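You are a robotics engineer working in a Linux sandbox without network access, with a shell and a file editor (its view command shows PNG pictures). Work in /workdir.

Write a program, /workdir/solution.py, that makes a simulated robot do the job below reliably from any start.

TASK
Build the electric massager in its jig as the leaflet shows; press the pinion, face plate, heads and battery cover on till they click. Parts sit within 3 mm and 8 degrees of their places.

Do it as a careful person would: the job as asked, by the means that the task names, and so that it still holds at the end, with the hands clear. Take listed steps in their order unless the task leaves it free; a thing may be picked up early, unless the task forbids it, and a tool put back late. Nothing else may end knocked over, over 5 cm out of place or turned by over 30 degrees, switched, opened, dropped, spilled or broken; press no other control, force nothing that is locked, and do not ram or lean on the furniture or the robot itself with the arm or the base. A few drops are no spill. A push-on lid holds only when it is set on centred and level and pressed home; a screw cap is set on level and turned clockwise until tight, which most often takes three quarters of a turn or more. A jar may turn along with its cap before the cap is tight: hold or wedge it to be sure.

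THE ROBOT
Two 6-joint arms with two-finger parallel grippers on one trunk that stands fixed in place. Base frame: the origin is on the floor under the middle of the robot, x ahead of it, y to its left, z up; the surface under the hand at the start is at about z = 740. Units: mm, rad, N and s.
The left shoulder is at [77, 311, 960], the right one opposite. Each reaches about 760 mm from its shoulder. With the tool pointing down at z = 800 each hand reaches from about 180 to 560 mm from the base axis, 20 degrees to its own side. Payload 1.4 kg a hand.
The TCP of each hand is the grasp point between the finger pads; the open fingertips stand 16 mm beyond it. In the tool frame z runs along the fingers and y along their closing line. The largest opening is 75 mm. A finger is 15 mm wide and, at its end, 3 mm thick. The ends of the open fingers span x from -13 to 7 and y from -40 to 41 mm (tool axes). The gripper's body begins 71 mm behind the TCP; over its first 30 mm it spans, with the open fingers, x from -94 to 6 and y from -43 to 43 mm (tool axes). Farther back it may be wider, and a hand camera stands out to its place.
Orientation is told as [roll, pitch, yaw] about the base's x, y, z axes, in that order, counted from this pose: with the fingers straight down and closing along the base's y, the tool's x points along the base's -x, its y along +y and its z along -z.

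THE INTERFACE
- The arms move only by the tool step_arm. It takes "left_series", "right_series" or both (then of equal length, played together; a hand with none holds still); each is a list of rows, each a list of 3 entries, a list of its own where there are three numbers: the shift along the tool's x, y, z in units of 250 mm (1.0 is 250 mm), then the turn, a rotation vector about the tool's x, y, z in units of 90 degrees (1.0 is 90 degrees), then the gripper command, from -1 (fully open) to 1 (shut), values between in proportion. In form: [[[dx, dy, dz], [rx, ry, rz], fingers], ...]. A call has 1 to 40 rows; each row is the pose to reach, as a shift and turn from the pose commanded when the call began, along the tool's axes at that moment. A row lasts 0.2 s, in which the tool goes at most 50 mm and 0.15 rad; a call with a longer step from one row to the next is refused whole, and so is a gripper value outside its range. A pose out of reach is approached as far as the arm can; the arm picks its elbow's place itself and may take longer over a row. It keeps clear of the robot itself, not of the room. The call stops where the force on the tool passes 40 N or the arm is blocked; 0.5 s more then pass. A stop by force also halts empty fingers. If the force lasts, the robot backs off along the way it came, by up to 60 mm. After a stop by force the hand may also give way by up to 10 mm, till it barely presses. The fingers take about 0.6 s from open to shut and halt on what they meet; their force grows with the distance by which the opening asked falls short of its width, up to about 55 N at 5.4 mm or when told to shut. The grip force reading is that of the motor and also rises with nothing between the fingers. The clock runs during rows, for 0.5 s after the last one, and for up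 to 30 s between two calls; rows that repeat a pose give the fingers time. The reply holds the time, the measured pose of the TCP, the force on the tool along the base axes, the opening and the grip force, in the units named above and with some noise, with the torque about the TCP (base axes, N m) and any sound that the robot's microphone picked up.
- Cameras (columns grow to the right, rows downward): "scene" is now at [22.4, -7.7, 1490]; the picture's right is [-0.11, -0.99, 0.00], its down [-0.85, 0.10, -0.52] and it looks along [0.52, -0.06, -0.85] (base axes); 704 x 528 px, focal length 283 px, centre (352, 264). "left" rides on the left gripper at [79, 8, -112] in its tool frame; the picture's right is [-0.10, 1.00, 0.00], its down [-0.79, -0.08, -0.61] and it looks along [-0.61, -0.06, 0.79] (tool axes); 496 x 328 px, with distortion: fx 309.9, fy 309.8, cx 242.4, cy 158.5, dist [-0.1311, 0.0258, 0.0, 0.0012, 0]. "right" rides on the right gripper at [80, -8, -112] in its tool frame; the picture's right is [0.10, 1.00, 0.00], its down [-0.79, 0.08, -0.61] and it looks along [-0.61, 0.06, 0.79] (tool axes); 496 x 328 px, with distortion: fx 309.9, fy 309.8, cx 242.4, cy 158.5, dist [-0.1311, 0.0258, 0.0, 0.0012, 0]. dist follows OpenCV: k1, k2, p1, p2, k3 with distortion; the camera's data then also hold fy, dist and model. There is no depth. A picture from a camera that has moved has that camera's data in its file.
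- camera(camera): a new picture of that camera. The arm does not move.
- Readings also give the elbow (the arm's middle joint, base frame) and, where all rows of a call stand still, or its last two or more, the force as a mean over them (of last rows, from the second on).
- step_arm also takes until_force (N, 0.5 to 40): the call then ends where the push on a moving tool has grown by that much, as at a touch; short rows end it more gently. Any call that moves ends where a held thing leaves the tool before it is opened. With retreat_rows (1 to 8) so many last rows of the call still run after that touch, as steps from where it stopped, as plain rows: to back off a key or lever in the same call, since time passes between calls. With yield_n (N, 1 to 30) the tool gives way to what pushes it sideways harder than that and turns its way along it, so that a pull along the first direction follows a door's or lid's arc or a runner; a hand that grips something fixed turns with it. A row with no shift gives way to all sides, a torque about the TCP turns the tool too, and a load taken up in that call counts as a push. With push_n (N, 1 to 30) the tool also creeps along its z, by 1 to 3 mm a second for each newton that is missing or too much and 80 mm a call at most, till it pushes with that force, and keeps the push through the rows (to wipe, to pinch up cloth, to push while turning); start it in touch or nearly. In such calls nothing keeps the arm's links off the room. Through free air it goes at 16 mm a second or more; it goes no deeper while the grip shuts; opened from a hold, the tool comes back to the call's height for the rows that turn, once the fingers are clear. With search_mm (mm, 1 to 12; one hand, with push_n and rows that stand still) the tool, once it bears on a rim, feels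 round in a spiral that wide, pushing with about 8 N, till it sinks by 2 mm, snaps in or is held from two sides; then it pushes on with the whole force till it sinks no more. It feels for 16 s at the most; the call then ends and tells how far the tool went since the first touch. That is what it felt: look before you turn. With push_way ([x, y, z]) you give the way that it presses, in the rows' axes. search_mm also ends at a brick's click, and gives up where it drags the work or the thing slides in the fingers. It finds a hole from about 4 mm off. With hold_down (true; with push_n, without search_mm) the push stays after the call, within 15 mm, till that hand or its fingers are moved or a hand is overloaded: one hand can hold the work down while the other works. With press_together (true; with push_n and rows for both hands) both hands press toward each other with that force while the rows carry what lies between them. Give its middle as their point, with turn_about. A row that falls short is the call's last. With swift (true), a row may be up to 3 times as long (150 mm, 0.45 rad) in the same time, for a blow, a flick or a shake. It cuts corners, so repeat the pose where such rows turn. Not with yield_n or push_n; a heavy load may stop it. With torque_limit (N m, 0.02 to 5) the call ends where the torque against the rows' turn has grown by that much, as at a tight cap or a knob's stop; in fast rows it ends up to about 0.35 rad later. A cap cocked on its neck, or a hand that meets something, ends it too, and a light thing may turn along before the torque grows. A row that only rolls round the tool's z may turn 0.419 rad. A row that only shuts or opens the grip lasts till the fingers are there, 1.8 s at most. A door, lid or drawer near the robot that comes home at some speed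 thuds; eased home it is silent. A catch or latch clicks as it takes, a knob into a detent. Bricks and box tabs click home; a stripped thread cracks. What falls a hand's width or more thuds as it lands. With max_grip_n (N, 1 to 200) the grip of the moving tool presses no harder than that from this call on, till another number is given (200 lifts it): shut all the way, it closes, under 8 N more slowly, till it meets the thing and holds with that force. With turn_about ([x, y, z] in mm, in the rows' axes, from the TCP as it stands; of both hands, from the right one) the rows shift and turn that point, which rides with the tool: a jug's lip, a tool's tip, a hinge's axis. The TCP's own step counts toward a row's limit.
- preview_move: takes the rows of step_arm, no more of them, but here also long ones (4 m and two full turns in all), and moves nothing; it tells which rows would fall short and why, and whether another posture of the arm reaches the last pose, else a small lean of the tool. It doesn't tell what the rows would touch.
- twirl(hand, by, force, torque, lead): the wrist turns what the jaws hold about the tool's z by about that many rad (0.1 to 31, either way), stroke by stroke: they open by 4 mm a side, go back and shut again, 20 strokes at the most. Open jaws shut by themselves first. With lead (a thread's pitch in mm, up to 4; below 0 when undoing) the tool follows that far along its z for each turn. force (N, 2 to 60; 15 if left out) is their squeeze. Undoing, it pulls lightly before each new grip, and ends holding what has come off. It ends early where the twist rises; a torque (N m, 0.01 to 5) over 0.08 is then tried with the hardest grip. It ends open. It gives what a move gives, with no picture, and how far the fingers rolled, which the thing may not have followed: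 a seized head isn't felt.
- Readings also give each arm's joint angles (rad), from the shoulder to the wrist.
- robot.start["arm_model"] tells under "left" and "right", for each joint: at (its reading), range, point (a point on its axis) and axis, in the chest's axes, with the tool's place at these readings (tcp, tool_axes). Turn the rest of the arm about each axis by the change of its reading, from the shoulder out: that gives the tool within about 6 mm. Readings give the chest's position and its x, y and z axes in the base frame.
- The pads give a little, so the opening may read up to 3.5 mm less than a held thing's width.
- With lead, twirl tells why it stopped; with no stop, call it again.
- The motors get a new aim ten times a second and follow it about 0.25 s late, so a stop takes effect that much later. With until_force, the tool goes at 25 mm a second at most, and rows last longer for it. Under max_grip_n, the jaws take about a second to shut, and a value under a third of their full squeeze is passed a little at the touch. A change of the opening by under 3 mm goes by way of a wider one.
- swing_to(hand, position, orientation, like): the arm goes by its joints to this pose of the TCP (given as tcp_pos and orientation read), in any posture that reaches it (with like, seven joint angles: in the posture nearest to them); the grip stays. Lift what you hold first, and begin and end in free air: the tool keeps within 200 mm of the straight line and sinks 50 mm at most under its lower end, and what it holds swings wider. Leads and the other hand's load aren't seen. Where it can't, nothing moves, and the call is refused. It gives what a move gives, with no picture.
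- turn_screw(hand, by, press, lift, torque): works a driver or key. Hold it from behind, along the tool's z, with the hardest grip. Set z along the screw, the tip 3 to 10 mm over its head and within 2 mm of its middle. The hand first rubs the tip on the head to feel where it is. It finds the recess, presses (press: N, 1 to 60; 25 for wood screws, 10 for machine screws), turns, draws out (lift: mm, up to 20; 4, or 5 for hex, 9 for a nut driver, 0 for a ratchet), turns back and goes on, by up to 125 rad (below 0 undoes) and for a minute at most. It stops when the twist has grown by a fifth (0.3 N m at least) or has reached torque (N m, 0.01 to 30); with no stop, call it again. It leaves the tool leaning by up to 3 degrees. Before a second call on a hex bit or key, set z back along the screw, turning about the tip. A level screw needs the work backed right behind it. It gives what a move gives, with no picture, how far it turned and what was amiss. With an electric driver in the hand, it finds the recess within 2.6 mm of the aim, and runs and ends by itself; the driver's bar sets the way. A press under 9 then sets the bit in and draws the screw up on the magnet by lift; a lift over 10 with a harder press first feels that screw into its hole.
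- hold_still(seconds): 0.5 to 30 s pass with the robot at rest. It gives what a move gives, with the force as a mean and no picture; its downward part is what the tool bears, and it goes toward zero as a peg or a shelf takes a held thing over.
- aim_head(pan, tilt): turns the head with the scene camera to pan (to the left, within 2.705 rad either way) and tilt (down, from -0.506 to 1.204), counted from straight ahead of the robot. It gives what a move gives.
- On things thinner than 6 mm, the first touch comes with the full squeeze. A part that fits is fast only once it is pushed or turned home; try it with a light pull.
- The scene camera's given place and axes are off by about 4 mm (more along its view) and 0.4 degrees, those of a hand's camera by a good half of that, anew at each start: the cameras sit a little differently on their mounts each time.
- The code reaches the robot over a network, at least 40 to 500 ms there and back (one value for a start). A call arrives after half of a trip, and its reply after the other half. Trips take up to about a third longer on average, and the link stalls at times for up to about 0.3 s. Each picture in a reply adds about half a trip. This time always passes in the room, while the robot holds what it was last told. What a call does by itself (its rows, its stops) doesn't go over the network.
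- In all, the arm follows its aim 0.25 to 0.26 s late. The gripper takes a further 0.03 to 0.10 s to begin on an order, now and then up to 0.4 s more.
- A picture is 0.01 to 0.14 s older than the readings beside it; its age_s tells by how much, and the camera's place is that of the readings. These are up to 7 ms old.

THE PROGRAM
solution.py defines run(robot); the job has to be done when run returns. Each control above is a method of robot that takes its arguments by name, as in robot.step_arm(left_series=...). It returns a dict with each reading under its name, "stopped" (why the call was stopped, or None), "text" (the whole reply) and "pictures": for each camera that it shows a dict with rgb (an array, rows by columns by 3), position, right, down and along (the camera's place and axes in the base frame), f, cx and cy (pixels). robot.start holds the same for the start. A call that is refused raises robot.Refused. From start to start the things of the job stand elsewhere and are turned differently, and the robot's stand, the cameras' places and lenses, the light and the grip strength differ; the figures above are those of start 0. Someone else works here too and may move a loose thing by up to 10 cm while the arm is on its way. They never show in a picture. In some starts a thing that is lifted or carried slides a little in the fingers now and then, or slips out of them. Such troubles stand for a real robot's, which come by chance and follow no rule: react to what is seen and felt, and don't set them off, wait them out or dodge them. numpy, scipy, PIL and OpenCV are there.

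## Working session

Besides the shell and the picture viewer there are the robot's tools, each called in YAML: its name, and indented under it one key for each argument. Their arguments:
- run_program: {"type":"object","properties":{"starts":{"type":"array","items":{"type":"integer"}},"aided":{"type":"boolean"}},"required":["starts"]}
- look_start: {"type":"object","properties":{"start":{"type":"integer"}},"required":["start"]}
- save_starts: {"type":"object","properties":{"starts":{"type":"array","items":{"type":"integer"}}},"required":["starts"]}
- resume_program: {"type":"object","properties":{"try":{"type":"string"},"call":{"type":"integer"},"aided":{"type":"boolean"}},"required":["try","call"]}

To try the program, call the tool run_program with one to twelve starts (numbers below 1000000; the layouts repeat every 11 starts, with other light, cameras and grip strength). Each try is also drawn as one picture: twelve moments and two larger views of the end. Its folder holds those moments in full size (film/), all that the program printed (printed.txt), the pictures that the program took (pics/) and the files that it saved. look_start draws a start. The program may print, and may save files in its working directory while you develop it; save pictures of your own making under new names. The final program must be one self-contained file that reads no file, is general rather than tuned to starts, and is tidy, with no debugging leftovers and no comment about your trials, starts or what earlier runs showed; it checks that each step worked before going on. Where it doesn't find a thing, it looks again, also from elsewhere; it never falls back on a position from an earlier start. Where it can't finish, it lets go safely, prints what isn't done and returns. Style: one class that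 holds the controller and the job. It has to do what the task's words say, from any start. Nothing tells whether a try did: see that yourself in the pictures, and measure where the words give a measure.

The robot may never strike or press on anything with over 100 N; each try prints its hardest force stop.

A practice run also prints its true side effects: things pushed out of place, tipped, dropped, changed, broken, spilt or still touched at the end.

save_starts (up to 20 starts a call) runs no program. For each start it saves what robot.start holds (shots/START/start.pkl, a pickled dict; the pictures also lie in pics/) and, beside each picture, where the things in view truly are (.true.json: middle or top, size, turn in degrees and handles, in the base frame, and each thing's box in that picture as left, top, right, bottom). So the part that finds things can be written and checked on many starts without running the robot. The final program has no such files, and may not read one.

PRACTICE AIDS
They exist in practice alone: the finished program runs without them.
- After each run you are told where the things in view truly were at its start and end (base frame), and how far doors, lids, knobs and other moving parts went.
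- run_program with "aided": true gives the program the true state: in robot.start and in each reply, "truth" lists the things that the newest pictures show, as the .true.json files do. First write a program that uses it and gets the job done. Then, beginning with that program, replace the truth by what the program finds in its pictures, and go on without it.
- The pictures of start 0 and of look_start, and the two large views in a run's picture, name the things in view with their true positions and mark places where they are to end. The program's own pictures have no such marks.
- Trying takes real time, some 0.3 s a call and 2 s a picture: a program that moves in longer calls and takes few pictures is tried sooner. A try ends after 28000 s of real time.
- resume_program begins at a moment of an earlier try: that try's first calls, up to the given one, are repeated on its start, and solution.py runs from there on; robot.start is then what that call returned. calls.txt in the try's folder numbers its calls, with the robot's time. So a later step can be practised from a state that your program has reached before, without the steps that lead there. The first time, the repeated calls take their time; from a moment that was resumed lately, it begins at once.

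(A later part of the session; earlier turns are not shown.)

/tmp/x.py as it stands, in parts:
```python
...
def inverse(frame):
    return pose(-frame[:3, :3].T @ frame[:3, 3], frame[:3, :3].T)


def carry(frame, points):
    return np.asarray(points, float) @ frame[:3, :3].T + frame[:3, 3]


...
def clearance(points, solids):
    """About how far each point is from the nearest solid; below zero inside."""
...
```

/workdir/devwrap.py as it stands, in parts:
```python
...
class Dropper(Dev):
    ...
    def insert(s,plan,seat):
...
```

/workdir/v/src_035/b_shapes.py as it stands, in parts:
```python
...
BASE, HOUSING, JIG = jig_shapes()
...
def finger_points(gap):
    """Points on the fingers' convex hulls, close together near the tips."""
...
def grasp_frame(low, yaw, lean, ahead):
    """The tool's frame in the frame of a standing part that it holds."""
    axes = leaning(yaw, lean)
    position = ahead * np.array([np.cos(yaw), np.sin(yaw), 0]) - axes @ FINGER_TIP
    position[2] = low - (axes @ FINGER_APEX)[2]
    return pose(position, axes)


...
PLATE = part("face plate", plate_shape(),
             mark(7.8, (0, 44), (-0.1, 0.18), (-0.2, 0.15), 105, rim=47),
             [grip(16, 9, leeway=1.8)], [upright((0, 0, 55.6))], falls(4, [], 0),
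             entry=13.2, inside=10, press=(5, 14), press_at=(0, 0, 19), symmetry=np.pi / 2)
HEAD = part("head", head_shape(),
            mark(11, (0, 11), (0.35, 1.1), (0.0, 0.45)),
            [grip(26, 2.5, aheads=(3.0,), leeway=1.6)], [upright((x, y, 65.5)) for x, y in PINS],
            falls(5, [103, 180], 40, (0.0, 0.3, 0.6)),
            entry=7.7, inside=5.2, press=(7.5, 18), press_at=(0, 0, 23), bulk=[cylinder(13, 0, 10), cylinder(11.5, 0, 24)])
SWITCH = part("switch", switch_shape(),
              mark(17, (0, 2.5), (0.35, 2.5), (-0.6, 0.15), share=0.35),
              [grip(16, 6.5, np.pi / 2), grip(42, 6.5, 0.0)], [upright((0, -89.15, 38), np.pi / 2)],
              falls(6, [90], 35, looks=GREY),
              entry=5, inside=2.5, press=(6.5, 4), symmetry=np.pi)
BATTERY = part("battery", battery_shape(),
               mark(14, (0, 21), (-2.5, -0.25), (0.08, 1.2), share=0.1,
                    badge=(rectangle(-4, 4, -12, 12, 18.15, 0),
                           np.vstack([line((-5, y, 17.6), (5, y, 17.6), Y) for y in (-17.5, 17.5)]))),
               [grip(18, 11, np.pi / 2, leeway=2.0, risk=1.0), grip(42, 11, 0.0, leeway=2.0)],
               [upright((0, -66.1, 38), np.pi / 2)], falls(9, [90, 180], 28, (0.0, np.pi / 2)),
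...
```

View /workdir/v/m.png

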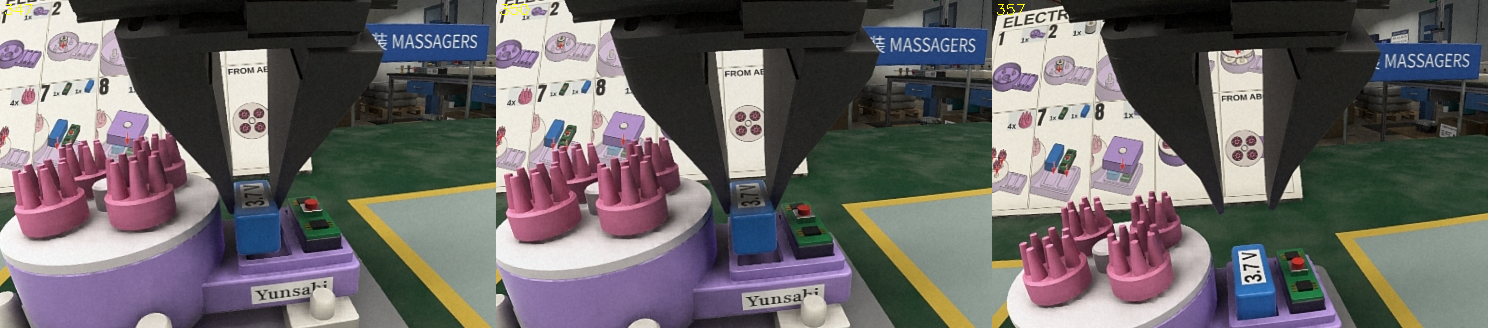

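```bash
cd /workdir; grep -n "def grasp_frame" -A10 src/b_shapes.py; grep -n "def finger_points" -A14 src/b_shapes.py; grep -n "^LEANS\|^YAWS\|^FINGER" src/*.py; cat > /tmp/t.py <<'EOF'
import sys;sys.path.insert(0,'/workdir')
from devwrap import *
def room(tool,gap,frame,solids): return clearance(carry(inverse(frame)@tool,finger_points(gap)),solids).min()
for lean in (25,35,45):
  for low,ahead in ((11,1),(11,-8),(11,-13),(13,1),(13,-8),(13,-13)):
    t=BATTERY.seats[0]@grasp_frame(low,np.pi/2,np.radians(lean),ahead)
    print(lean,low,ahead,'plate %.1f cup %.1f switch %.1f head %.1f'%(room(t,20.3,PLATE.seats[0],PLATE.bulk),room(t,20.3,np.eye(4),JIG.solids),room(t,20.3,SWITCH.seats[0],SWITCH.bulk),min(room(t,20.3,s,HEAD.bulk) for s in HEAD.seats)))
EOF
python3 /tmp/t.py
```

```text
236:def grasp_frame(low, yaw, lean, ahead):
237-    """The tool's frame in the frame of a standing part that it holds."""
238-    axes = leaning(yaw, lean)
239-    position = ahead * np.array([np.cos(yaw), np.sin(yaw), 0]) - axes @ FINGER_TIP
240-    position[2] = low - (axes @ FINGER_APEX)[2]
241-    return pose(position, axes)
242-
243-
244-def squared_up(in_tool, hold):
245-    """A part's frame in the tool once the pads have closed on it, and so centred and turned it."""
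246-    across = in_tool[1, :3] * [1, 1, 0]
187:def finger_points(gap):
188-    """Points on the fingers' convex hulls, close together near the tips."""
189-    points = []
190-    for side, z in itertools.product((-1, 1), np.r_[16:-14:-2.5, -16:-72:-6]):
191-        corners = finger_cut(z, gap, side, FINGER_CUTS[[0, 3, 4]] + [0, 0, 0, 0.7, 0.7])
192-        for a, b in zip(corners, np.roll(corners, 1, 0)):
193-            count = int(np.linalg.norm(b - a) / (3 if z > -15 else 9)) + 1
194-            points.append(a + np.arange(count)[:, None] / count * (b - a))
195-    return np.vstack(points)
196-
197-
198-def body_points(mount):
199-    """Points on the hand's body and on its camera."""
200-    boxes = [list(itertools.product(*(np.linspace(box[k], box[k + 1], count) for k, count in zip((0, 2, 4), counts))))
201-             for box, counts in zip(HAND_BODY, [(7, 9, 2), (3, 3, 3), (3, 3, 3)])]
src/b_shapes.py:164:FINGER_APEX = np.array([7.0, 0, 15.3])
src/b_shapes.py:165:FINGER_TIP = np.array([1.5, 0, 15.6])
src/b_shapes.py:166:FINGER_PAD = np.array([1.5, 0, 11.5])
src/b_shapes.py:168:FINGER_CUTS = np.array([[16, 7, -4.3, 1.8, 1.8], [1.3, 6.3, -18, 4.8, 3], [-12, 5.7, -30, 7.6, 4],
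src/b_shapes.py:275:LEANS = np.radians([10, 15, 20, 25, 30, 35, 40, 44, 47, 50])
src/b_shapes.py:276:YAWS = np.radians(np.arange(0, 360, 10))
25 11 1 plate 2.0 cup 2.6 switch 2.0 head 8.6
25 11 -8 plate 3.3 cup 4.0 switch 2.0 head 10.2
25 11 -13 plate 4.1 cup 4.8 switch 2.0 head 11.2
25 13 1 plate 2.4 cup 3.0 switch 2.8 head 8.7
25 13 -8 plate 3.8 cup 4.4 switch 2.8 head 10.2
25 13 -13 plate 4.4 cup 5.2 switch 2.8 head 11.6
35 11 1 plate 2.2 cup 2.7 switch 2.0 head 9.5
35 11 -8 plate 3.8 cup 4.5 switch 2.0 head 11.5
35 11 -13 plate 4.9 cup 5.3 switch 2.0 head 12.6
35 13 1 plate 2.5 cup 3.0 switch 2.8 head 9.7
35 13 -8 plate 4.2 cup 4.9 switch 2.8 head 11.5
35 13 -13 plate 5.2 cup 5.6 switch 2.8 head 12.6
45 11 1 plate 2.4 cup 2.9 switch 2.0 head 11.0
45 11 -8 plate 4.4 cup 5.0 switch 2.0 head 13.2
45 11 -13 plate 5.5 cup 5.6 switch 2.0 head 14.4
45 13 1 plate 2.7 cup 3.1 switch 2.7 head 11.0
45 13 -8 plate 4.7 cup 5.2 switch 2.7 head 13.3
45 13 -13 plate 5.7 cup 6.2 switch 2.7 head 14.8
```

```bash
cd /workdir && ls && grep -n "grip(18" src/b_shapes.py && wc -l src/*.py
```

```text
__pycache__
an1.py
an10.py
an11.py
an12.py
an13.py
an14.py
an15.py
an16.py
an17.py
an2.py
an20.py
an21.py
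an22.py
an23.py
an3.py
an30.py
an31.py
an32.py
an4.py
an5.py
an6.py
an7.py
an8.py
an9.py
ba0.py
build.py
cal_fing.py
cal_jig.py
cal_parts.py
core.py
data.py
dbg.py
dev0.py
devwrap.py
dump
dumpv.py
dv.py
ed.py
ev.py
exp1.py
geo.py
hv.py
kin.py
mkh.py
mkstate.py
mkv2.py
mkviews.py
mont.py
ovm.py
pics
refit.py
rp.py
rpl.py
rpl2.py
runs
sc.py
shots
solution.py
src
start0
stub.sh
t1.py
t10.py
t11.py
t12.py
t13.py
t14.py
t15.py
t16.py
t17.py
t18.py
t19.py
t2.py
t20.py
t21.py
t22.py
t23.py
t3.py
t4.py
t5.py
t6.py
t7.py
t8.py
t9.py
tinsp.py
tplan.py
treseat.py
truth.py
tstock.py
v
347:               [grip(18, 11, np.pi / 2, leeway=2.0, risk=1.0), grip(42, 11, 0.0, leeway=2.0)],
   397 src/a_geometry.py
   415 src/b_shapes.py
   152 src/c_arm.py
   180 src/d_finding.py
  1109 src/e_job.py
  2253 total
```

```bash
cd /workdir && sed -n 255,415p src/b_shapes.py
```

```text
    """The information matrix of a held part's frame. It can slide only along the pads."""
    axes = block_diag(tool[:3, :3], tool[:3, :3])
    spread = axes @ np.linalg.inv(trust_of(1.2 * slack, 0.5, 1.2 * slack, 0.6, 0.9 * slack, 0.6)) @ axes.T
    spread[5, 5] += 0.0 if part.symmetry == np.pi else 0.01
    return np.linalg.inv(spread)


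def depth_correction(height_errors, sight_line):
    """The shift of a held part that makes up for the errors in its height, as they were felt on
    landing. The camera is least sure of its distance, so they are put down mostly to that."""
    if not height_errors:
        return np.zeros(3)
    error = np.median(height_errors)
    along = np.clip(error * sight_line[2] / (sight_line[2] ** 2 + 0.12), -4, 4)
    return along * sight_line * [1, 1, 0] + error * Z


# ---------------------------------------------------------------- the parts

TABLE = 740.0
LEANS = np.radians([10, 15, 20, 25, 30, 35, 40, 44, 47, 50])
YAWS = np.radians(np.arange(0, 360, 10))


def mark(height, radii, red, blue, bright=30, share=0.5, rim=0.0, badge=None, pale=False):
    """What gives a part away from above: a level ring between the radii, at least this share of
    which has a colour (log ratios of red and blue to green, least brightness), a round rim, and a
    badge: points on its top that are yellower than some points round them. Strong light turns a pale top white."""
    return Record(height=height, radii=radii, red=red, blue=blue, bright=bright, share=share, rim=rim, badge=badge, pale=pale)


def grip(width, low, yaw=None, aheads=(1.0,), leeway=1.3, risk=0.0):
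    """A way to hold a standing part: its width there, the fingertips' height over its foot, the
    hand's yaw (modulo half a turn; None if any), how far past its middle the fingertips may be,
    how far off they may be, and how much it counts against this grip to seat the part with it."""
    ways = list(itertools.product(YAWS if yaw is None else (yaw, yaw + np.pi), LEANS, aheads))
    return Record(width=width, low=low, flat=yaw is not None, leeway=leeway, risk=risk,
                  frames=np.array([grasp_frame(low, *way) for way in ways]), costs=0.01 * np.abs(ways)[:, 2])


def falls(waist, tilts, rights_itself, spins=(0.0,), looks=None):
    """How a part may lie once it has fallen over: the height of its widest place, the tilts and the spins at
    which it comes to rest, the tilt from which it drops back on its foot, and its colours if they aren't
    those of its mark."""
    return Record(waist=waist, tilts=np.radians(tilts), rights_itself=np.radians(rights_itself), spins=spins, looks=looks)


def part(name, form, looks, grips, seats, fallen, entry, inside, press, clear=None, press_at=None, symmetry=0.0, bulk=None):
    """seats: its places in the jig's frame. entry: how high over a seat it meets what it goes on.
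    inside: the height under which it is surely on its way in. press: the height under which it may
    be pressed, and the most force. clear: the height over which it may move sideways. press_at: where
    a fingertip can press it, if it has to click. symmetry: the turn after which it fits again.
    bulk: solids for the hand to keep clear of."""
    outline = np.vstack([form.edges(200 * unit(np.array([a, b, z])))[:, :3] for a, b in SIGNS for z in (-1, 1)])
    return Record(name=name, shape=form, mark=looks, grips=grips, seats=seats, fallen=fallen, entry=entry, inside=inside,
                  press=press, clear=clear or entry, press_at=press_at, symmetry=symmetry, bulk=bulk or form.solids,
                  outline=outline[ConvexHull(outline).vertices], height=outline[:, 2].max(),
                  radius=np.linalg.norm(outline[:, :2], axis=1).max())


CUP_MARK = mark(48, (0, 45), (0.04, 0.6), (0.1, 0.9), 50)
GREY = mark(0, None, (-0.06, 0.25), (-0.35, 0.15), 0)
MOTOR = part("motor", motor_shape(),
             mark(29.5, (5.5, 10), (-0.12, 0.25), (-0.35, 0.15), rim=11.5, badge=(ring(3.2, 30), ring(8, 29.5))),
             [grip(24, 23)], [upright((0, 0, 16.3))], falls(18, [90], 22, looks=GREY),
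             entry=20.7, inside=15, press=(22, 4))
PINION = part("pinion", wheel_shape(12, 8.8, 9.95, 11.95, True),
              mark(6, (0, 8), (0.18, 0.7), (-2.5, -0.55), rim=9.4),
              [grip(12, 7.5)], [upright((0, 0, 47.2))], falls(2.4, [109, 180], 48),
              entry=8.5, inside=5, press=(3, 10), press_at=(0, 0, 12))
GEAR = part("gear", wheel_shape(22, 16.15, 17.5, 25.75, False),
            mark(4.8, (0, 15), (-0.08, 0.22), (-0.35, 0.05), 90, rim=16.8),
            [grip(12, 13, leeway=2.5)], [upright((x, y, 47.2)) for x, y in PINS], falls(2.4, [116, 180], 50),
            entry=16, inside=11.5, press=(17.5, 4))
PLATE = part("face plate", plate_shape(),
             mark(7.8, (0, 44), (-0.1, 0.18), (-0.2, 0.15), 105, rim=47),
             [grip(16, 9, leeway=1.8)], [upright((0, 0, 55.6))], falls(4, [], 0),
             entry=13.2, inside=10, press=(5, 14), press_at=(0, 0, 19), symmetry=np.pi / 2)
HEAD = part("head", head_shape(),
            mark(11, (0, 11), (0.35, 1.1), (0.0, 0.45)),
            [grip(26, 2.5, aheads=(3.0,), leeway=1.6)], [upright((x, y, 65.5)) for x, y in PINS],
            falls(5, [103, 180], 40, (0.0, 0.3, 0.6)),
            entry=7.7, inside=5.2, press=(7.5, 18), press_at=(0, 0, 23), bulk=[cylinder(13, 0, 10), cylinder(11.5, 0, 24)])
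SWITCH = part("switch", switch_shape(),
              mark(17, (0, 2.5), (0.35, 2.5), (-0.6, 0.15), share=0.35),
              [grip(16, 6.5, np.pi / 2), grip(42, 6.5, 0.0)], [upright((0, -89.15, 38), np.pi / 2)],
              falls(6, [90], 35, looks=GREY),
              entry=5, inside=2.5, press=(6.5, 4), symmetry=np.pi)
BATTERY = part("battery", battery_shape(),
               mark(14, (0, 21), (-2.5, -0.25), (0.08, 1.2), share=0.1,
                    badge=(rectangle(-4, 4, -12, 12, 18.15, 0),
                           np.vstack([line((-5, y, 17.6), (5, y, 17.6), Y) for y in (-17.5, 17.5)]))),
               [grip(18, 11, np.pi / 2, leeway=2.0, risk=1.0), grip(42, 11, 0.0, leeway=2.0)],
               [upright((0, -66.1, 38), np.pi / 2)], falls(9, [90, 180], 28, (0.0, np.pi / 2)),
               entry=5, inside=2.5, press=(6.5, 4), symmetry=np.pi)
COVER = part("battery cover", cover_shape(),
             mark(20.8, (8, 27), (0.06, 0.42), (0.03, 0.55), 80, badge=(ring(3, 22.1), ring(14, 20.8)), pale=True),
             [grip(54, 14, np.pi / 2, (1.0, -12.0, -20.0), 2.0), grip(56, 14, 0.0, (1.0, -12.0, -20.0), 2.0)],
             [upright((0, -77.15, 38), np.pi / 2)], falls(10.4, [90, 180], 40, (0.0, np.pi / 2)),
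             entry=5, inside=3, press=(7.5, 22), clear=22, press_at=(0, 14, 20.8), symmetry=np.pi)
LEAFLET_ORDER = [MOTOR, PINION, GEAR, PLATE, HEAD, SWITCH, BATTERY, COVER]
PLAINEST_FIRST = [COVER, PLATE, HEAD, BATTERY, GEAR, SWITCH, PINION, MOTOR]


def is_tipped(frame):
    return tilt_of(frame) > 0.7


def lowest(part, frame):
    return carry(frame, part.outline)[:, 2].min()


def is_on_table(thing):
    return lowest(thing.part, thing.frame) < TABLE + 8


def is_in_pocket(part):
    return part is SWITCH or part is BATTERY


def perched(part, seat):
    """The frames at which a part lies with one side on the rim of its pocket."""
    width, length, _ = np.ptp(part.outline, axis=0)
    return [seat @ pose(Z * part.entry / 2, turn(way * axis * np.arcsin(part.entry / size)))
            for axis, size in ((X, length), (Y, width)) for way in (1, -1)]


def resting(part, place, heading, tilt, spin):
    """The frame of a part on the table with its waist over the place, spun about its own z
    and then tilted towards the heading."""
    rotation = turn(Z * heading) @ turn(Y * tilt) @ turn(Z * spin)
    frame = pose(place - part.fallen.waist * rotation[:, 2], rotation)
    return raised(frame, TABLE - lowest(part, frame))


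def settled(part, frame):
    """The frame at which a part comes to rest if it is let go on the table at this one."""
    tilt, fallen = tilt_of(frame), part.fallen
    rest = min(fallen.tilts if tilt > fallen.rights_itself + 0.15 else (), key=lambda rest: abs(rest - tilt), default=0.0)
    rotation = turn(unit(np.cross(Z, frame[:3, 2])) * (rest - tilt)) @ frame[:3, :3]
    frame = pose(carry(frame, Z * fallen.waist) - fallen.waist * rotation[:, 2], rotation)
    return raised(frame, TABLE - (lowest(part, frame) if rest else frame[2, 3]))


def stances(part, frame):
    """The tilts and spins with which a fallen part is at this frame and can be gripped along its tilt's axis."""
    spins = np.arange(0, 6.2, np.pi / 2 if part.symmetry else np.pi / 6)
    if not part.symmetry and tilt_of(frame) < 2.6:
        spins = np.array([np.arctan2(frame[2, 1], -frame[2, 0])])
    for spin, tilted in zip(spins, spun(frame, -spins)):
        tilt = np.arctan2(-tilted[2, 0], tilted[2, 2]) % (2 * np.pi)
        if abs(tilted[2, 1]) < 0.3 and tilt < np.pi + 0.3:
            yield tilt, spin


def waist_grip(part, spin):
    """The way to hold a fallen part: by its waist, from any side round its tilt's axis."""
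    frames = [pose(Z * part.fallen.waist, leaning(yaw - spin, lean)) @ pose(-FINGER_PAD)
              for yaw in (0, np.pi) for lean in np.radians(np.arange(-180, 180, 4))]
    return Record(width=round(np.ptp(part.outline @ turn(-Z * spin) @ Y)), low=part.fallen.waist, flat=bool(part.symmetry),
                  leeway=1.3, risk=0.0, frames=np.array(frames), costs=np.zeros(len(frames)))
```

```bash
cd /workdir && sed -n 1,420p src/e_job.py
```

```text
# ---------------------------------------------------------------- the job

TRAVEL_HEIGHT = 120.0
HOVER_HEIGHT = 48.0
FULL_GAP = 75.0
PAD_GIVE = 1.2
PICK_PLAY = 12.0
RELEASE_PLAYS = (8.0, 6.0, 4.5, 3.3, 2.3)
FRICTION = np.array([5, 12, 9, 10, 9, 7]) / 1000
BACKSTEP = np.array([7, 4, 7, 8, 14, 14]) / 1000
RUN_UP = 16.0
GOOD_MERIT = 2.0
SURE_MATCH = 0.6
FINE = (1.5, 1.2, 0.9, 0.7, 0.7)
# Where a part that doesn't go in is tried next: along the camera's view and across it.
PROBES = [(0, 0)] * 3 + [(-2, 0), (2, 0), (0, 1.1), (0, -1.1), (0, 0), (-3.5, 0), (3.5, 0),
                         (-2, 1.1), (2, -1.1), (-2, -1.1), (2, 1.1)]


class Setback(Exception):
    """A step has gone wrong, and has to begin again."""


class MassagerBuilder:
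    """Finds the jig and the parts, and builds the massager with both arms."""

    def __init__(self, robot):
        self.robot = robot
        self.reply = robot.start
        self.arms = [self.wake(side) for side in ("left", "right")]
        self.jig = self.jig_from_scene = self.last_seen = None
        self.leaflet = []
        self.things = []
        self.on_table = []
        self.sightings = []
        self.measured = {}
        self.tried = []
        self.guesses = []
        self.dropped = set()
        self.latched = 0

    def wake(self, side):
        arm = make_arm(self.reply, side)
        tool = tool_reading(self.reply, side)
        arm.errors = np.zeros(21)
        arm.angles = angles_for(arm, tool)
        arm.aim = arm.angles.copy()
        arm.lead = {1: FRICTION.copy(), -1: -FRICTION}
        arm.gap = arm.asked_gap = FULL_GAP
        arm.first_view = make_view(self.reply["pictures"][side])
        arm.given_mount = arm.mount = inverse(tool) @ arm.first_view.frame
        arm.held, arm.parked, arm.aim_known = None, False, False
        return arm

    def other(self, arm):
        return self.arms[arm is self.arms[0]]

    def nearest_arm(self, frame):
        return min(self.arms, key=lambda arm: np.linalg.norm(arm.base - frame[:3, 3]))

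    def loose(self, part):
        return [thing for thing in self.things if thing.part is part and not thing.seated]

    def seated(self, *parts):
        return [thing for thing in self.things if thing.seated and any(thing.part is part for part in parts)]

    def on_seat(self, part, seat):
        return next((thing for thing in self.seated(part) if np.linalg.norm((thing.frame - seat)[:3, 3]) < 1), None)

    def steps_left(self):
        """The parts still to be fitted, each with its seat, in the leaflet's order."""
        steps = [(part, self.jig @ seat) for part in LEAFLET_ORDER for seat in part.seats]
        return [step for step in steps if not self.on_seat(*step)]

    def trace(self, *words, **more):
        pass

    # ------------------------------------------------------------ moving

    def tool(self, arm):
        return true_tool(arm, arm.angles)

    def note_sounds(self, reply):
        """Counts the snap fits that were heard to take or to let go."""
        heard = str(reply.get("heard"))
        self.latched += heard.count("snap") - heard.count("pop")
        self.trace("HEARD", heard, when="heard" in reply)

    def note_reply(self, reply):
        self.reply = reply
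        self.note_sounds(reply)
        for arm in self.arms:
            arm.angles = angles_for(arm, tool_reading(reply, arm.side))
            arm.gap = reply[arm.side + "_finger_gap"]

    def send(self, arm, aims):
        """Gives the motors these aims, a row each. Tells whether they got through all of them."""
        aims = within_limits(arm, np.array(aims), 0.01)
        back = inverse(arm_chain(arm, arm.aim)[-1])
        steps = [back @ arm_chain(arm, aim)[-1] for aim in aims]
        fingers = float(np.clip(1 - 2 * arm.asked_gap / FULL_GAP, -1, 1))
        rows = [[(step[:3, 3] / 250).tolist(), (rotvec(step) / (np.pi / 2)).tolist(), fingers] for step in steps]
        try:
            self.note_reply(self.robot.step_arm(**{arm.side + "_series": rows}))
        except self.robot.Refused as refusal:
            raise Setback(f"a move was refused: {refusal}") from refusal
        complete = not self.reply["stopped"] and "out of reach" not in self.reply["text"]
        arm.aim, arm.parked = aims[-1] if complete else arm.angles.copy(), False
        arm.aim_known &= complete
        self.trace("INCOMPLETE", self.reply["stopped"], arm.gap, text=True, when=not complete)
        if arm.held and arm.gap < arm.held.width - 5:
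            raise Setback(f"the {arm.held.part.name} slipped out")
        return complete

    def play(self, arm, course, force=0.0):
        """Takes the arm through the angles, a row each, aiming past them by what friction holds
        back, and by what it takes for the fingertips to bear down with the force."""
        lead, last = arm.aim - arm.angles, arm.angles.copy()
        run, aims = np.zeros(6), []
        for number, angles in enumerate(course):
            step = np.where(np.abs(angles - last) > 0.0007, angles - last, 0)
            run, last = np.where(step * run < 0, step, run + step), last + step
            wanted = np.where(run > 0, arm.lead[1], np.where(run < 0, arm.lead[-1], lead))
            lead = lead + np.clip(wanted - lead, -0.02, 0.02)
            aims.append(angles + lead + (force and min(force, 2 * number) * strain(arm, angles, FINGER_TIP)))
        return self.send(arm, aims), run

    def play_free(self, arm, course, gain=0.3):
        """Plays a course through free air, and learns from its end how much friction holds back."""
        complete, run = self.play(arm, course)
        lag = arm.aim - arm.angles
        if arm.aim_known and np.abs(lag).max() < 0.04:
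            for way in (1, -1):
                arm.lead[way] += gain * (way * run > 0.005) * (lag - arm.lead[way])
        if self.reply["stopped"]:
            raise Setback(f"the {arm.side} arm was stopped on its way")
        return complete

    def follow(self, arm, tools, pace=30.0):
        """Eases the tool through the frames, at up to pace mm a row."""
        route = within_limits(arm, np.vstack([arm.angles, angles_to_read(arm, np.array(tools))]))
        fine = np.vstack([route[:1]] + [np.linspace(a, b, 6)[1:] for a, b in zip(route, route[1:])])
        frames = [arm_chain(arm, angles)[-1] for angles in fine]
        steps = np.array([difference(b, a) for a, b in zip(frames, frames[1:])])
        way = np.r_[0, np.cumsum(np.maximum(np.linalg.norm(steps[:, :3], axis=1), 330 * np.linalg.norm(steps[:, 3:], axis=1)))]
        speeds = np.ones(int(way[-1] / pace) + 3)
        speeds[[0, -2, -1]] = 0.5, 0.7, 0.35
        marks = np.r_[0, np.cumsum(speeds) / speeds.sum() * way[-1]]
        course = smoothed(np.array([np.interp(marks, way, column) for column in fine.T]).T)
        for first in range(0, len(course), 40):
            rows = course[first:first + 40]
            if not self.play_free(arm, rows) and np.abs(rows[-1] - arm.angles).max() > 0.1:
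                raise Setback(f"the {arm.side} arm fell short")

    def underside(self, arm, tool):
        """The height of the lowest point of the fingers and of what they hold, with the tool at this frame."""
        fingers = carry(tool, finger_points(0))[:, 2].min()
        return fingers if arm.held is None else min(fingers, lowest(arm.held.part, tool @ arm.held.in_tool))

    def climb(self, arm, tool):
        """Frames from this one up to the height for travel, drawn in or out no more than the arm needs."""
        rise = max(0.0, TABLE + TRAVEL_HEIGHT - self.underside(arm, tool))
        inward = unit((arm.base - tool[:3, 3]) * [1, 1, 0])
        aside = np.array([pose(inward * way) @ tool for way in sorted(range(-80, 81, 4), key=abs)])
        levels = [raised(aside, height) for height in np.linspace(0, rise, int(rise / 15) + 2)[1:]]
        return [level[np.argmax(ease_of(arm, level).clip(max=-0.05))] for level in levels]

    def off_leaflet(self, tool):
        return min([60.0] + [clearance(carry(inverse(frame), tool[:3, 3]), solids) for frame, solids in self.leaflet])

    def renew_aim(self, arm):
        """Rows count from the pose last commanded, which a stop leaves unknown. A swing in free air names it afresh."""
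        self.follow(arm, self.climb(arm, self.tool(arm)))
        tool = arm_chain(arm, arm.aim)[-1]
        orientation = Rotation.from_matrix(tool[:3, :3] @ TOOL_AT_REST).as_euler("xyz")
        self.trace("SYNC before", arm.side, ((arm.aim - arm.angles) * 1000).tolist())
        with contextlib.suppress(self.robot.Refused):
            self.note_reply(self.robot.swing_to(hand=arm.side, position=tool[:3, 3].tolist(), orientation=orientation.tolist(),
                                                like=list(self.reply[arm.side + "_joint angles"])))
            arm.aim_known = True
        self.trace("SYNC after", arm.aim_known, ((arm.aim - arm.angles) * 1000).tolist(), text=True)

    def travel(self, arm, goal):
        """Goes up, over and down to the goal."""
        if not arm.aim_known:
            self.renew_aim(arm)
        up, down = self.climb(arm, self.tool(arm)), self.climb(arm, goal)
        margin = min(self.off_leaflet(up[-1]), self.off_leaflet(down[-1]))
        across = []
        for angles in np.linspace(*angles_to_read(arm, np.array([up[-1], down[-1]])), 8)[1:-1]:
            tool = true_tool(arm, angles)
            across.append(self.climb(arm, pose(-X * max(0.0, margin - self.off_leaflet(tool))) @ tool)[-1])
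        self.follow(arm, up + across + down[::-1] + [goal])

    def descent(self, arm, goal, beyond=0.0):
        """A course that backs off and comes down through the goal. Every joint then slides the
        same way each time, so that friction leaves the tool at the same place."""
        heights = np.r_[RUN_UP, RUN_UP - 2, np.arange(RUN_UP - 5, -beyond + 1, -2.5), -beyond + 0.6, -beyond]
        course = within_limits(arm, angles_to_read(arm, np.array([raised(goal, height) for height in heights])), 0.03)
        sense = np.where(course[-1] < course[0], -1, 1)
        course = sense * np.minimum.accumulate(sense * course[::-1])[::-1]
        course -= sense * BACKSTEP * np.clip(2 * heights[:, None] / RUN_UP - 1, 0, 1)
        here = self.tool(arm)
        rise = max(0.0, goal[2, 3] + RUN_UP - here[2, 3])
        lifted = within_limits(arm, angles_to_read(arm, raised(here, 0.8 * rise)))
        count = int(np.abs(course[0] - lifted).max() / 0.03) + 2
        back_off = np.vstack([np.linspace(arm.angles, lifted, 2 + int(rise / 8)), np.linspace(lifted, course[0], count)[1:]])
        return np.vstack([smoothed(back_off, 3), course[1:]])

    def descend(self, arm, goal):
        if not arm.aim_known:
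            self.travel(arm, raised(goal, RUN_UP))
        if not self.play_free(arm, self.descent(arm, goal), 0.6):
            raise Setback(f"the {arm.side} arm fell short")

    def shift_aim(self, arm, aim):
        count = int(np.abs(aim - arm.aim).max() / 0.015) + 1
        self.send(arm, [*np.linspace(arm.aim, aim, count + 1)[1:], aim])

    def sink(self, arm, depth):
        """Lowers the aim. Where the hand can't follow, the soft arm slides it outward under a light push."""
        self.shift_aim(arm, angles_for(arm, raised(arm_chain(arm, arm.aim)[-1], -depth)))

    def slack_aim(self, arm):
        return arm.angles + (arm.lead[1] + arm.lead[-1]) / 2

    def press(self, arm, force):
        """Bears straight down with about this force, without pushing sideways."""
        tool = self.tool(arm)
        here, lower = angles_to_read(arm, np.array([tool, raised(tool, -1)]))
        friction = np.clip((lower - here) / 0.0008, -1, 1) * (arm.lead[1] - arm.lead[-1]) / 2
        point = FINGER_TIP if arm.held is None else arm.held.in_tool[:3, 3]
        self.shift_aim(arm, self.slack_aim(arm) + friction + force * strain(arm, arm.angles, point))

    def relax(self, arm):
        aim = self.slack_aim(arm)
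        self.send(arm, np.linspace(arm.aim, aim, int(np.abs(aim - arm.aim).max() / 0.04) + 2)[1:])

    def set_gap(self, arm, gap):
        arm.asked_gap = gap
        self.send(arm, [arm.aim] * 2)

    def lift(self, arm):
        self.follow(arm, self.climb(arm, self.tool(arm))[:3], 12.0)

    def let_go(self, arm, gap):
        """Opens the fingers without springing aside, and lifts them clear."""
        self.relax(arm)
        arm.held = None
        self.set_gap(arm, gap)
        self.lift(arm)

    def park(self, arm):
        if not arm.parked:
            outward = np.sign(arm.base[1])
            self.travel(arm, pose(arm.base + [215, 150 * outward, -50], leaning(0.3 * outward, 0.2)))
            arm.parked = True

    def go(self, arm, goal, gap):
        """Gets the other arm out of the way, and travels to the goal while the fingers take the gap."""
        self.park(self.other(arm))
        arm.asked_gap = gap
        self.travel(arm, goal)

    # ------------------------------------------------------------ seeing

    def bodies(self, but=None, bulk=False):
        """The frames and solids of all that surely stands on the table; or in bulk, of all that may."""
        standing = [(thing.frame, thing.part.bulk if bulk else thing.part.shape.solids) for thing in self.things
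                    if thing is not but and all(thing is not arm.held for arm in self.arms)
                    and (bulk or thing.seated or thing.match > SURE_MATCH)]
        return standing + ([] if but is JIG else [(self.jig, JIG.solids)]) + self.leaflet

    def look(self, arm):
        """A picture of the arm's camera once the arm is at rest, placed by what is known of its errors."""
        for _ in range(4):
            reply = self.robot.camera(camera=arm.side)
            self.note_sounds(reply)
            view, before = make_view(reply["pictures"][arm.side]), self.tool(arm)
            arm.angles = view.angles = angles_for(arm, view.frame @ inverse(arm.given_mount))
            self.trace("SWINGING", difference(self.tool(arm), before), when=np.linalg.norm((self.tool(arm) - before)[:3, 3]) >= 1.5)
            if np.linalg.norm((self.tool(arm) - before)[:3, 3]) < 1.5:
                break
        view.arm, view.gap = arm, arm.gap
        self.place_view(view, self.tool(arm))
        return view

    def place_view(self, view, tool):
        arm, other = view.arm, self.other(view.arm)
        view.tool, view.frame = tool, tool @ arm.mount
        view.blockers = [(tool, hand_solids(round(view.gap) + 2 * (arm.held is not None)), 1.2),
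                         (self.tool(other), hand_solids(round(other.gap)), 2.5)]

    def imagined_view(self, arm, tool, gap, blockers):
        """What the arm's camera could see from this frame of the tool."""
        blockers = [(tool, hand_solids(gap), 4.0)] + blockers
        return Record(**{**vars(arm.first_view), "frame": tool @ arm.mount, "blockers": blockers})

    def with_things(self, view, but=None):
        """The view with all that may hide the thing sought."""
        bodies = [(frame, solids, 0.3) for frame, solids in self.bodies(but)]
        bodies += [(self.tool(arm) @ arm.held.in_tool, arm.held.part.shape.solids, 2.0)
                   for arm in self.arms if arm.held is not None and arm.held is not but]
        return Record(**{**vars(view), "blockers": view.blockers + bodies})

    def jig_in(self, view):
        """The view with all that may hide the jig, and the shapes that the jig and its housing now have."""
        plates, seen = self.seated(PLATE), self.with_things(view, JIG)
        seen.blockers = [blocker for blocker in seen.blockers if all(blocker[0] is not plate.frame for plate in plates)]
        return seen, *(with_plate(form) if plates else form for form in (JIG, HOUSING))

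    def sight_jig(self, view, reach=14, slack=1.0):
        """Fits the jig in a view. Gives the fit, or None if the jig isn't there."""
        seen, whole, housing = self.jig_in(view)
        trust = trust_of(*[4 * slack] * 3, *[0.7 * slack] * 3)
        found = locate(whole, seen, [self.jig], reach, trust, slack)
        if found.match < 0.35 or found.count < 100:
            return None
        if slack == 1:
            base = fit(shape(BASE.edges, whole.solids), [seen], found.frame, found.frame, trust, FINE)
            spread = np.linalg.inv(base.information + trust) + np.linalg.inv(trust_of(0.8, 0.8, 0.2, 0.1, 0.1, 0.7))
            found = fit(housing, [seen], found.frame, base.frame, np.linalg.inv(spread), FINE)
        return found

    def look_at_housing(self, arm):
        """A picture of the arm's camera, placed by the housing that it shows."""
        view = self.look(arm)
        housing = self.sight_jig(view) or self.sight_jig(view, 35, 3.0)
        if not housing:
            raise Setback("the housing isn't seen")
        self.place_view(view, self.jig @ inverse(housing.frame) @ view.tool)
        return view

    def recognise(self, view, part, frame, reach, yaws=None, but=None):
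        """Fits a part within reach mm of the frame. Gives the fit, and in it whether the colours are right."""
        seen = self.with_things(view, but)
        pixels = min(30.0, reach * view.focal[0] / np.linalg.norm(frame[:3, 3] - view.frame[:3, 3]))
        tilting = 3 if is_tipped(frame) else 0.5
        found = locate(part.shape, seen, spun(frame, tooth_turns(part.shape) if yaws is None else yaws), pixels,
                       trust_of(8, 8, 2, tilting, tilting, 6))
        found.marked = is_tipped(frame) or shows_mark(seen, part, found.frame)
        return found

    def sight(self, thing, view, reach, least_share=0.3):
        """Brings a loose thing's frame up to date, unless it is hidden. If it is gone, it is forgotten.
        Tells whether it may still be there."""
        part, seen = thing.part, self.with_things(view, thing)
        if shown_share(seen, part.shape, thing.frame) < least_share:
            return True
        found = self.recognise(view, part, thing.frame, reach, but=thing)
        least = 0.22 if is_tipped(thing.frame) else 0.48 - 0.15 * found.marked - 0.12 * (reach < 8)
        stands = not is_tipped(thing.frame) and found.marked and found.match > 0.5
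        if part.name in self.dropped and reach > 8 and not stands and is_on_table(thing):
            middle, least = carry(thing.frame, Z * part.height / 2), 0.42
            found = dropped_at(seen, part, middle, lambda frame: turn_between(frame, thing.frame, part.symmetry) > 0.5)
        self.trace("sight", part.name, found.match, least, found.count, difference(found.frame, thing.frame), views=[seen], found=found, form=part.shape, when=least_share < 0.5 or found.match < least)
        if found.match < least:
            self.forget(thing)
            return False
        thing.frame, thing.match = found.frame, max(thing.match, found.match)
        return True

    def keep_in_sight(self, thing, view, reach):
        if not self.sight(thing, view, reach):
            self.take_stock(view, thing.frame[:3, 3], 150)
            raise Setback(f"the {thing.part.name} isn't where it was")

    def forget(self, thing):
        self.things = [other for other in self.things if other is not thing]
        self.last_seen = thing.frame[:3, 3]

    def take_stock(self, view, near, reach, but=None):
        """Brings the loose things within reach mm of a place up to date with what a view shows."""
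        eye = view.frame[:3, 3]
        for thing in [thing for part in PLAINEST_FIRST for thing in self.loose(part)]:
            place = thing.frame[:3, 3]
            if thing is not but and np.linalg.norm(place - eye) < 400 and np.linalg.norm((place - near)[:2]) < reach:
                if is_on_table(thing):
                    thing.frame = settled(thing.part, thing.frame)
                self.sight(thing, view, 12, 0.8)
        grid = table_grid(np.maximum(near[:2] - reach, [170, -900]), np.minimum(near[:2] + reach, 900), CELL)
        for part in PLAINEST_FIRST:
            if len(self.seated(part)) < len(part.seats):
                spots = marked_spots(view, part.mark, grid)
                spots = spots[np.linalg.norm(spots - eye, axis=1) < 480]
                for spot in spots[unblocked(self.with_things(view), spots + Z * (part.mark.height + 1))][:10]:
                    self.examine(view, part, spot)

    def examine(self, view, part, spot):
        """Takes note of the part if the view shows it at a spot where nothing is known for sure."""
        if not self.is_vacant(spot):
            return
        yaws = np.arange(0, part.symmetry, 0.2) if part.symmetry else (0.0,)
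        found = self.recognise(view, part, pose(spot), 8 if part.symmetry == np.pi else 4, yaws)
        if found.match < 0.45 or not found.marked or shown_share(self.with_things(view), part.shape, found.frame) < 0.55:
            return
        frame = onto_table(view, part, found.frame)
        rivals = [thing for thing in self.things if not thing.seated and thing.match <= SURE_MATCH and thing.part is not part
                  and apart(thing.frame, frame) < 0.6 * (thing.part.radius + part.radius)]
        if any(rival.match > found.match for rival in rivals):
            return
        complete = len(self.loose(part) + self.seated(part)) >= len(part.seats)
        self.trace("new", part.name, frame[:2, 3], found.match, complete, [rival.part.name for rival in rivals])
        for thing in sorted(self.loose(part), key=lambda thing: apart(thing.frame, frame)):
            gap = apart(thing.frame, frame)
            if gap < max(18, 1.6 * part.radius) or (complete and gap < 120 and not self.is_in_plain_view(thing, view)):
                thing.frame, thing.match = frame, found.match
                break
        else:
            if complete and found.match <= SURE_MATCH:
                return
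            self.add_thing(part, frame, found.match)
            self.on_table.append(frame[:2, 3])
        self.things = [thing for thing in self.things if all(thing is not rival for rival in rivals)]

    def is_in_plain_view(self, thing, view):
        return (np.linalg.norm((thing.frame - view.frame)[:3, 3]) < 400
                and shown_share(self.with_things(view, thing), thing.part.shape, thing.frame) >= 0.8)
```

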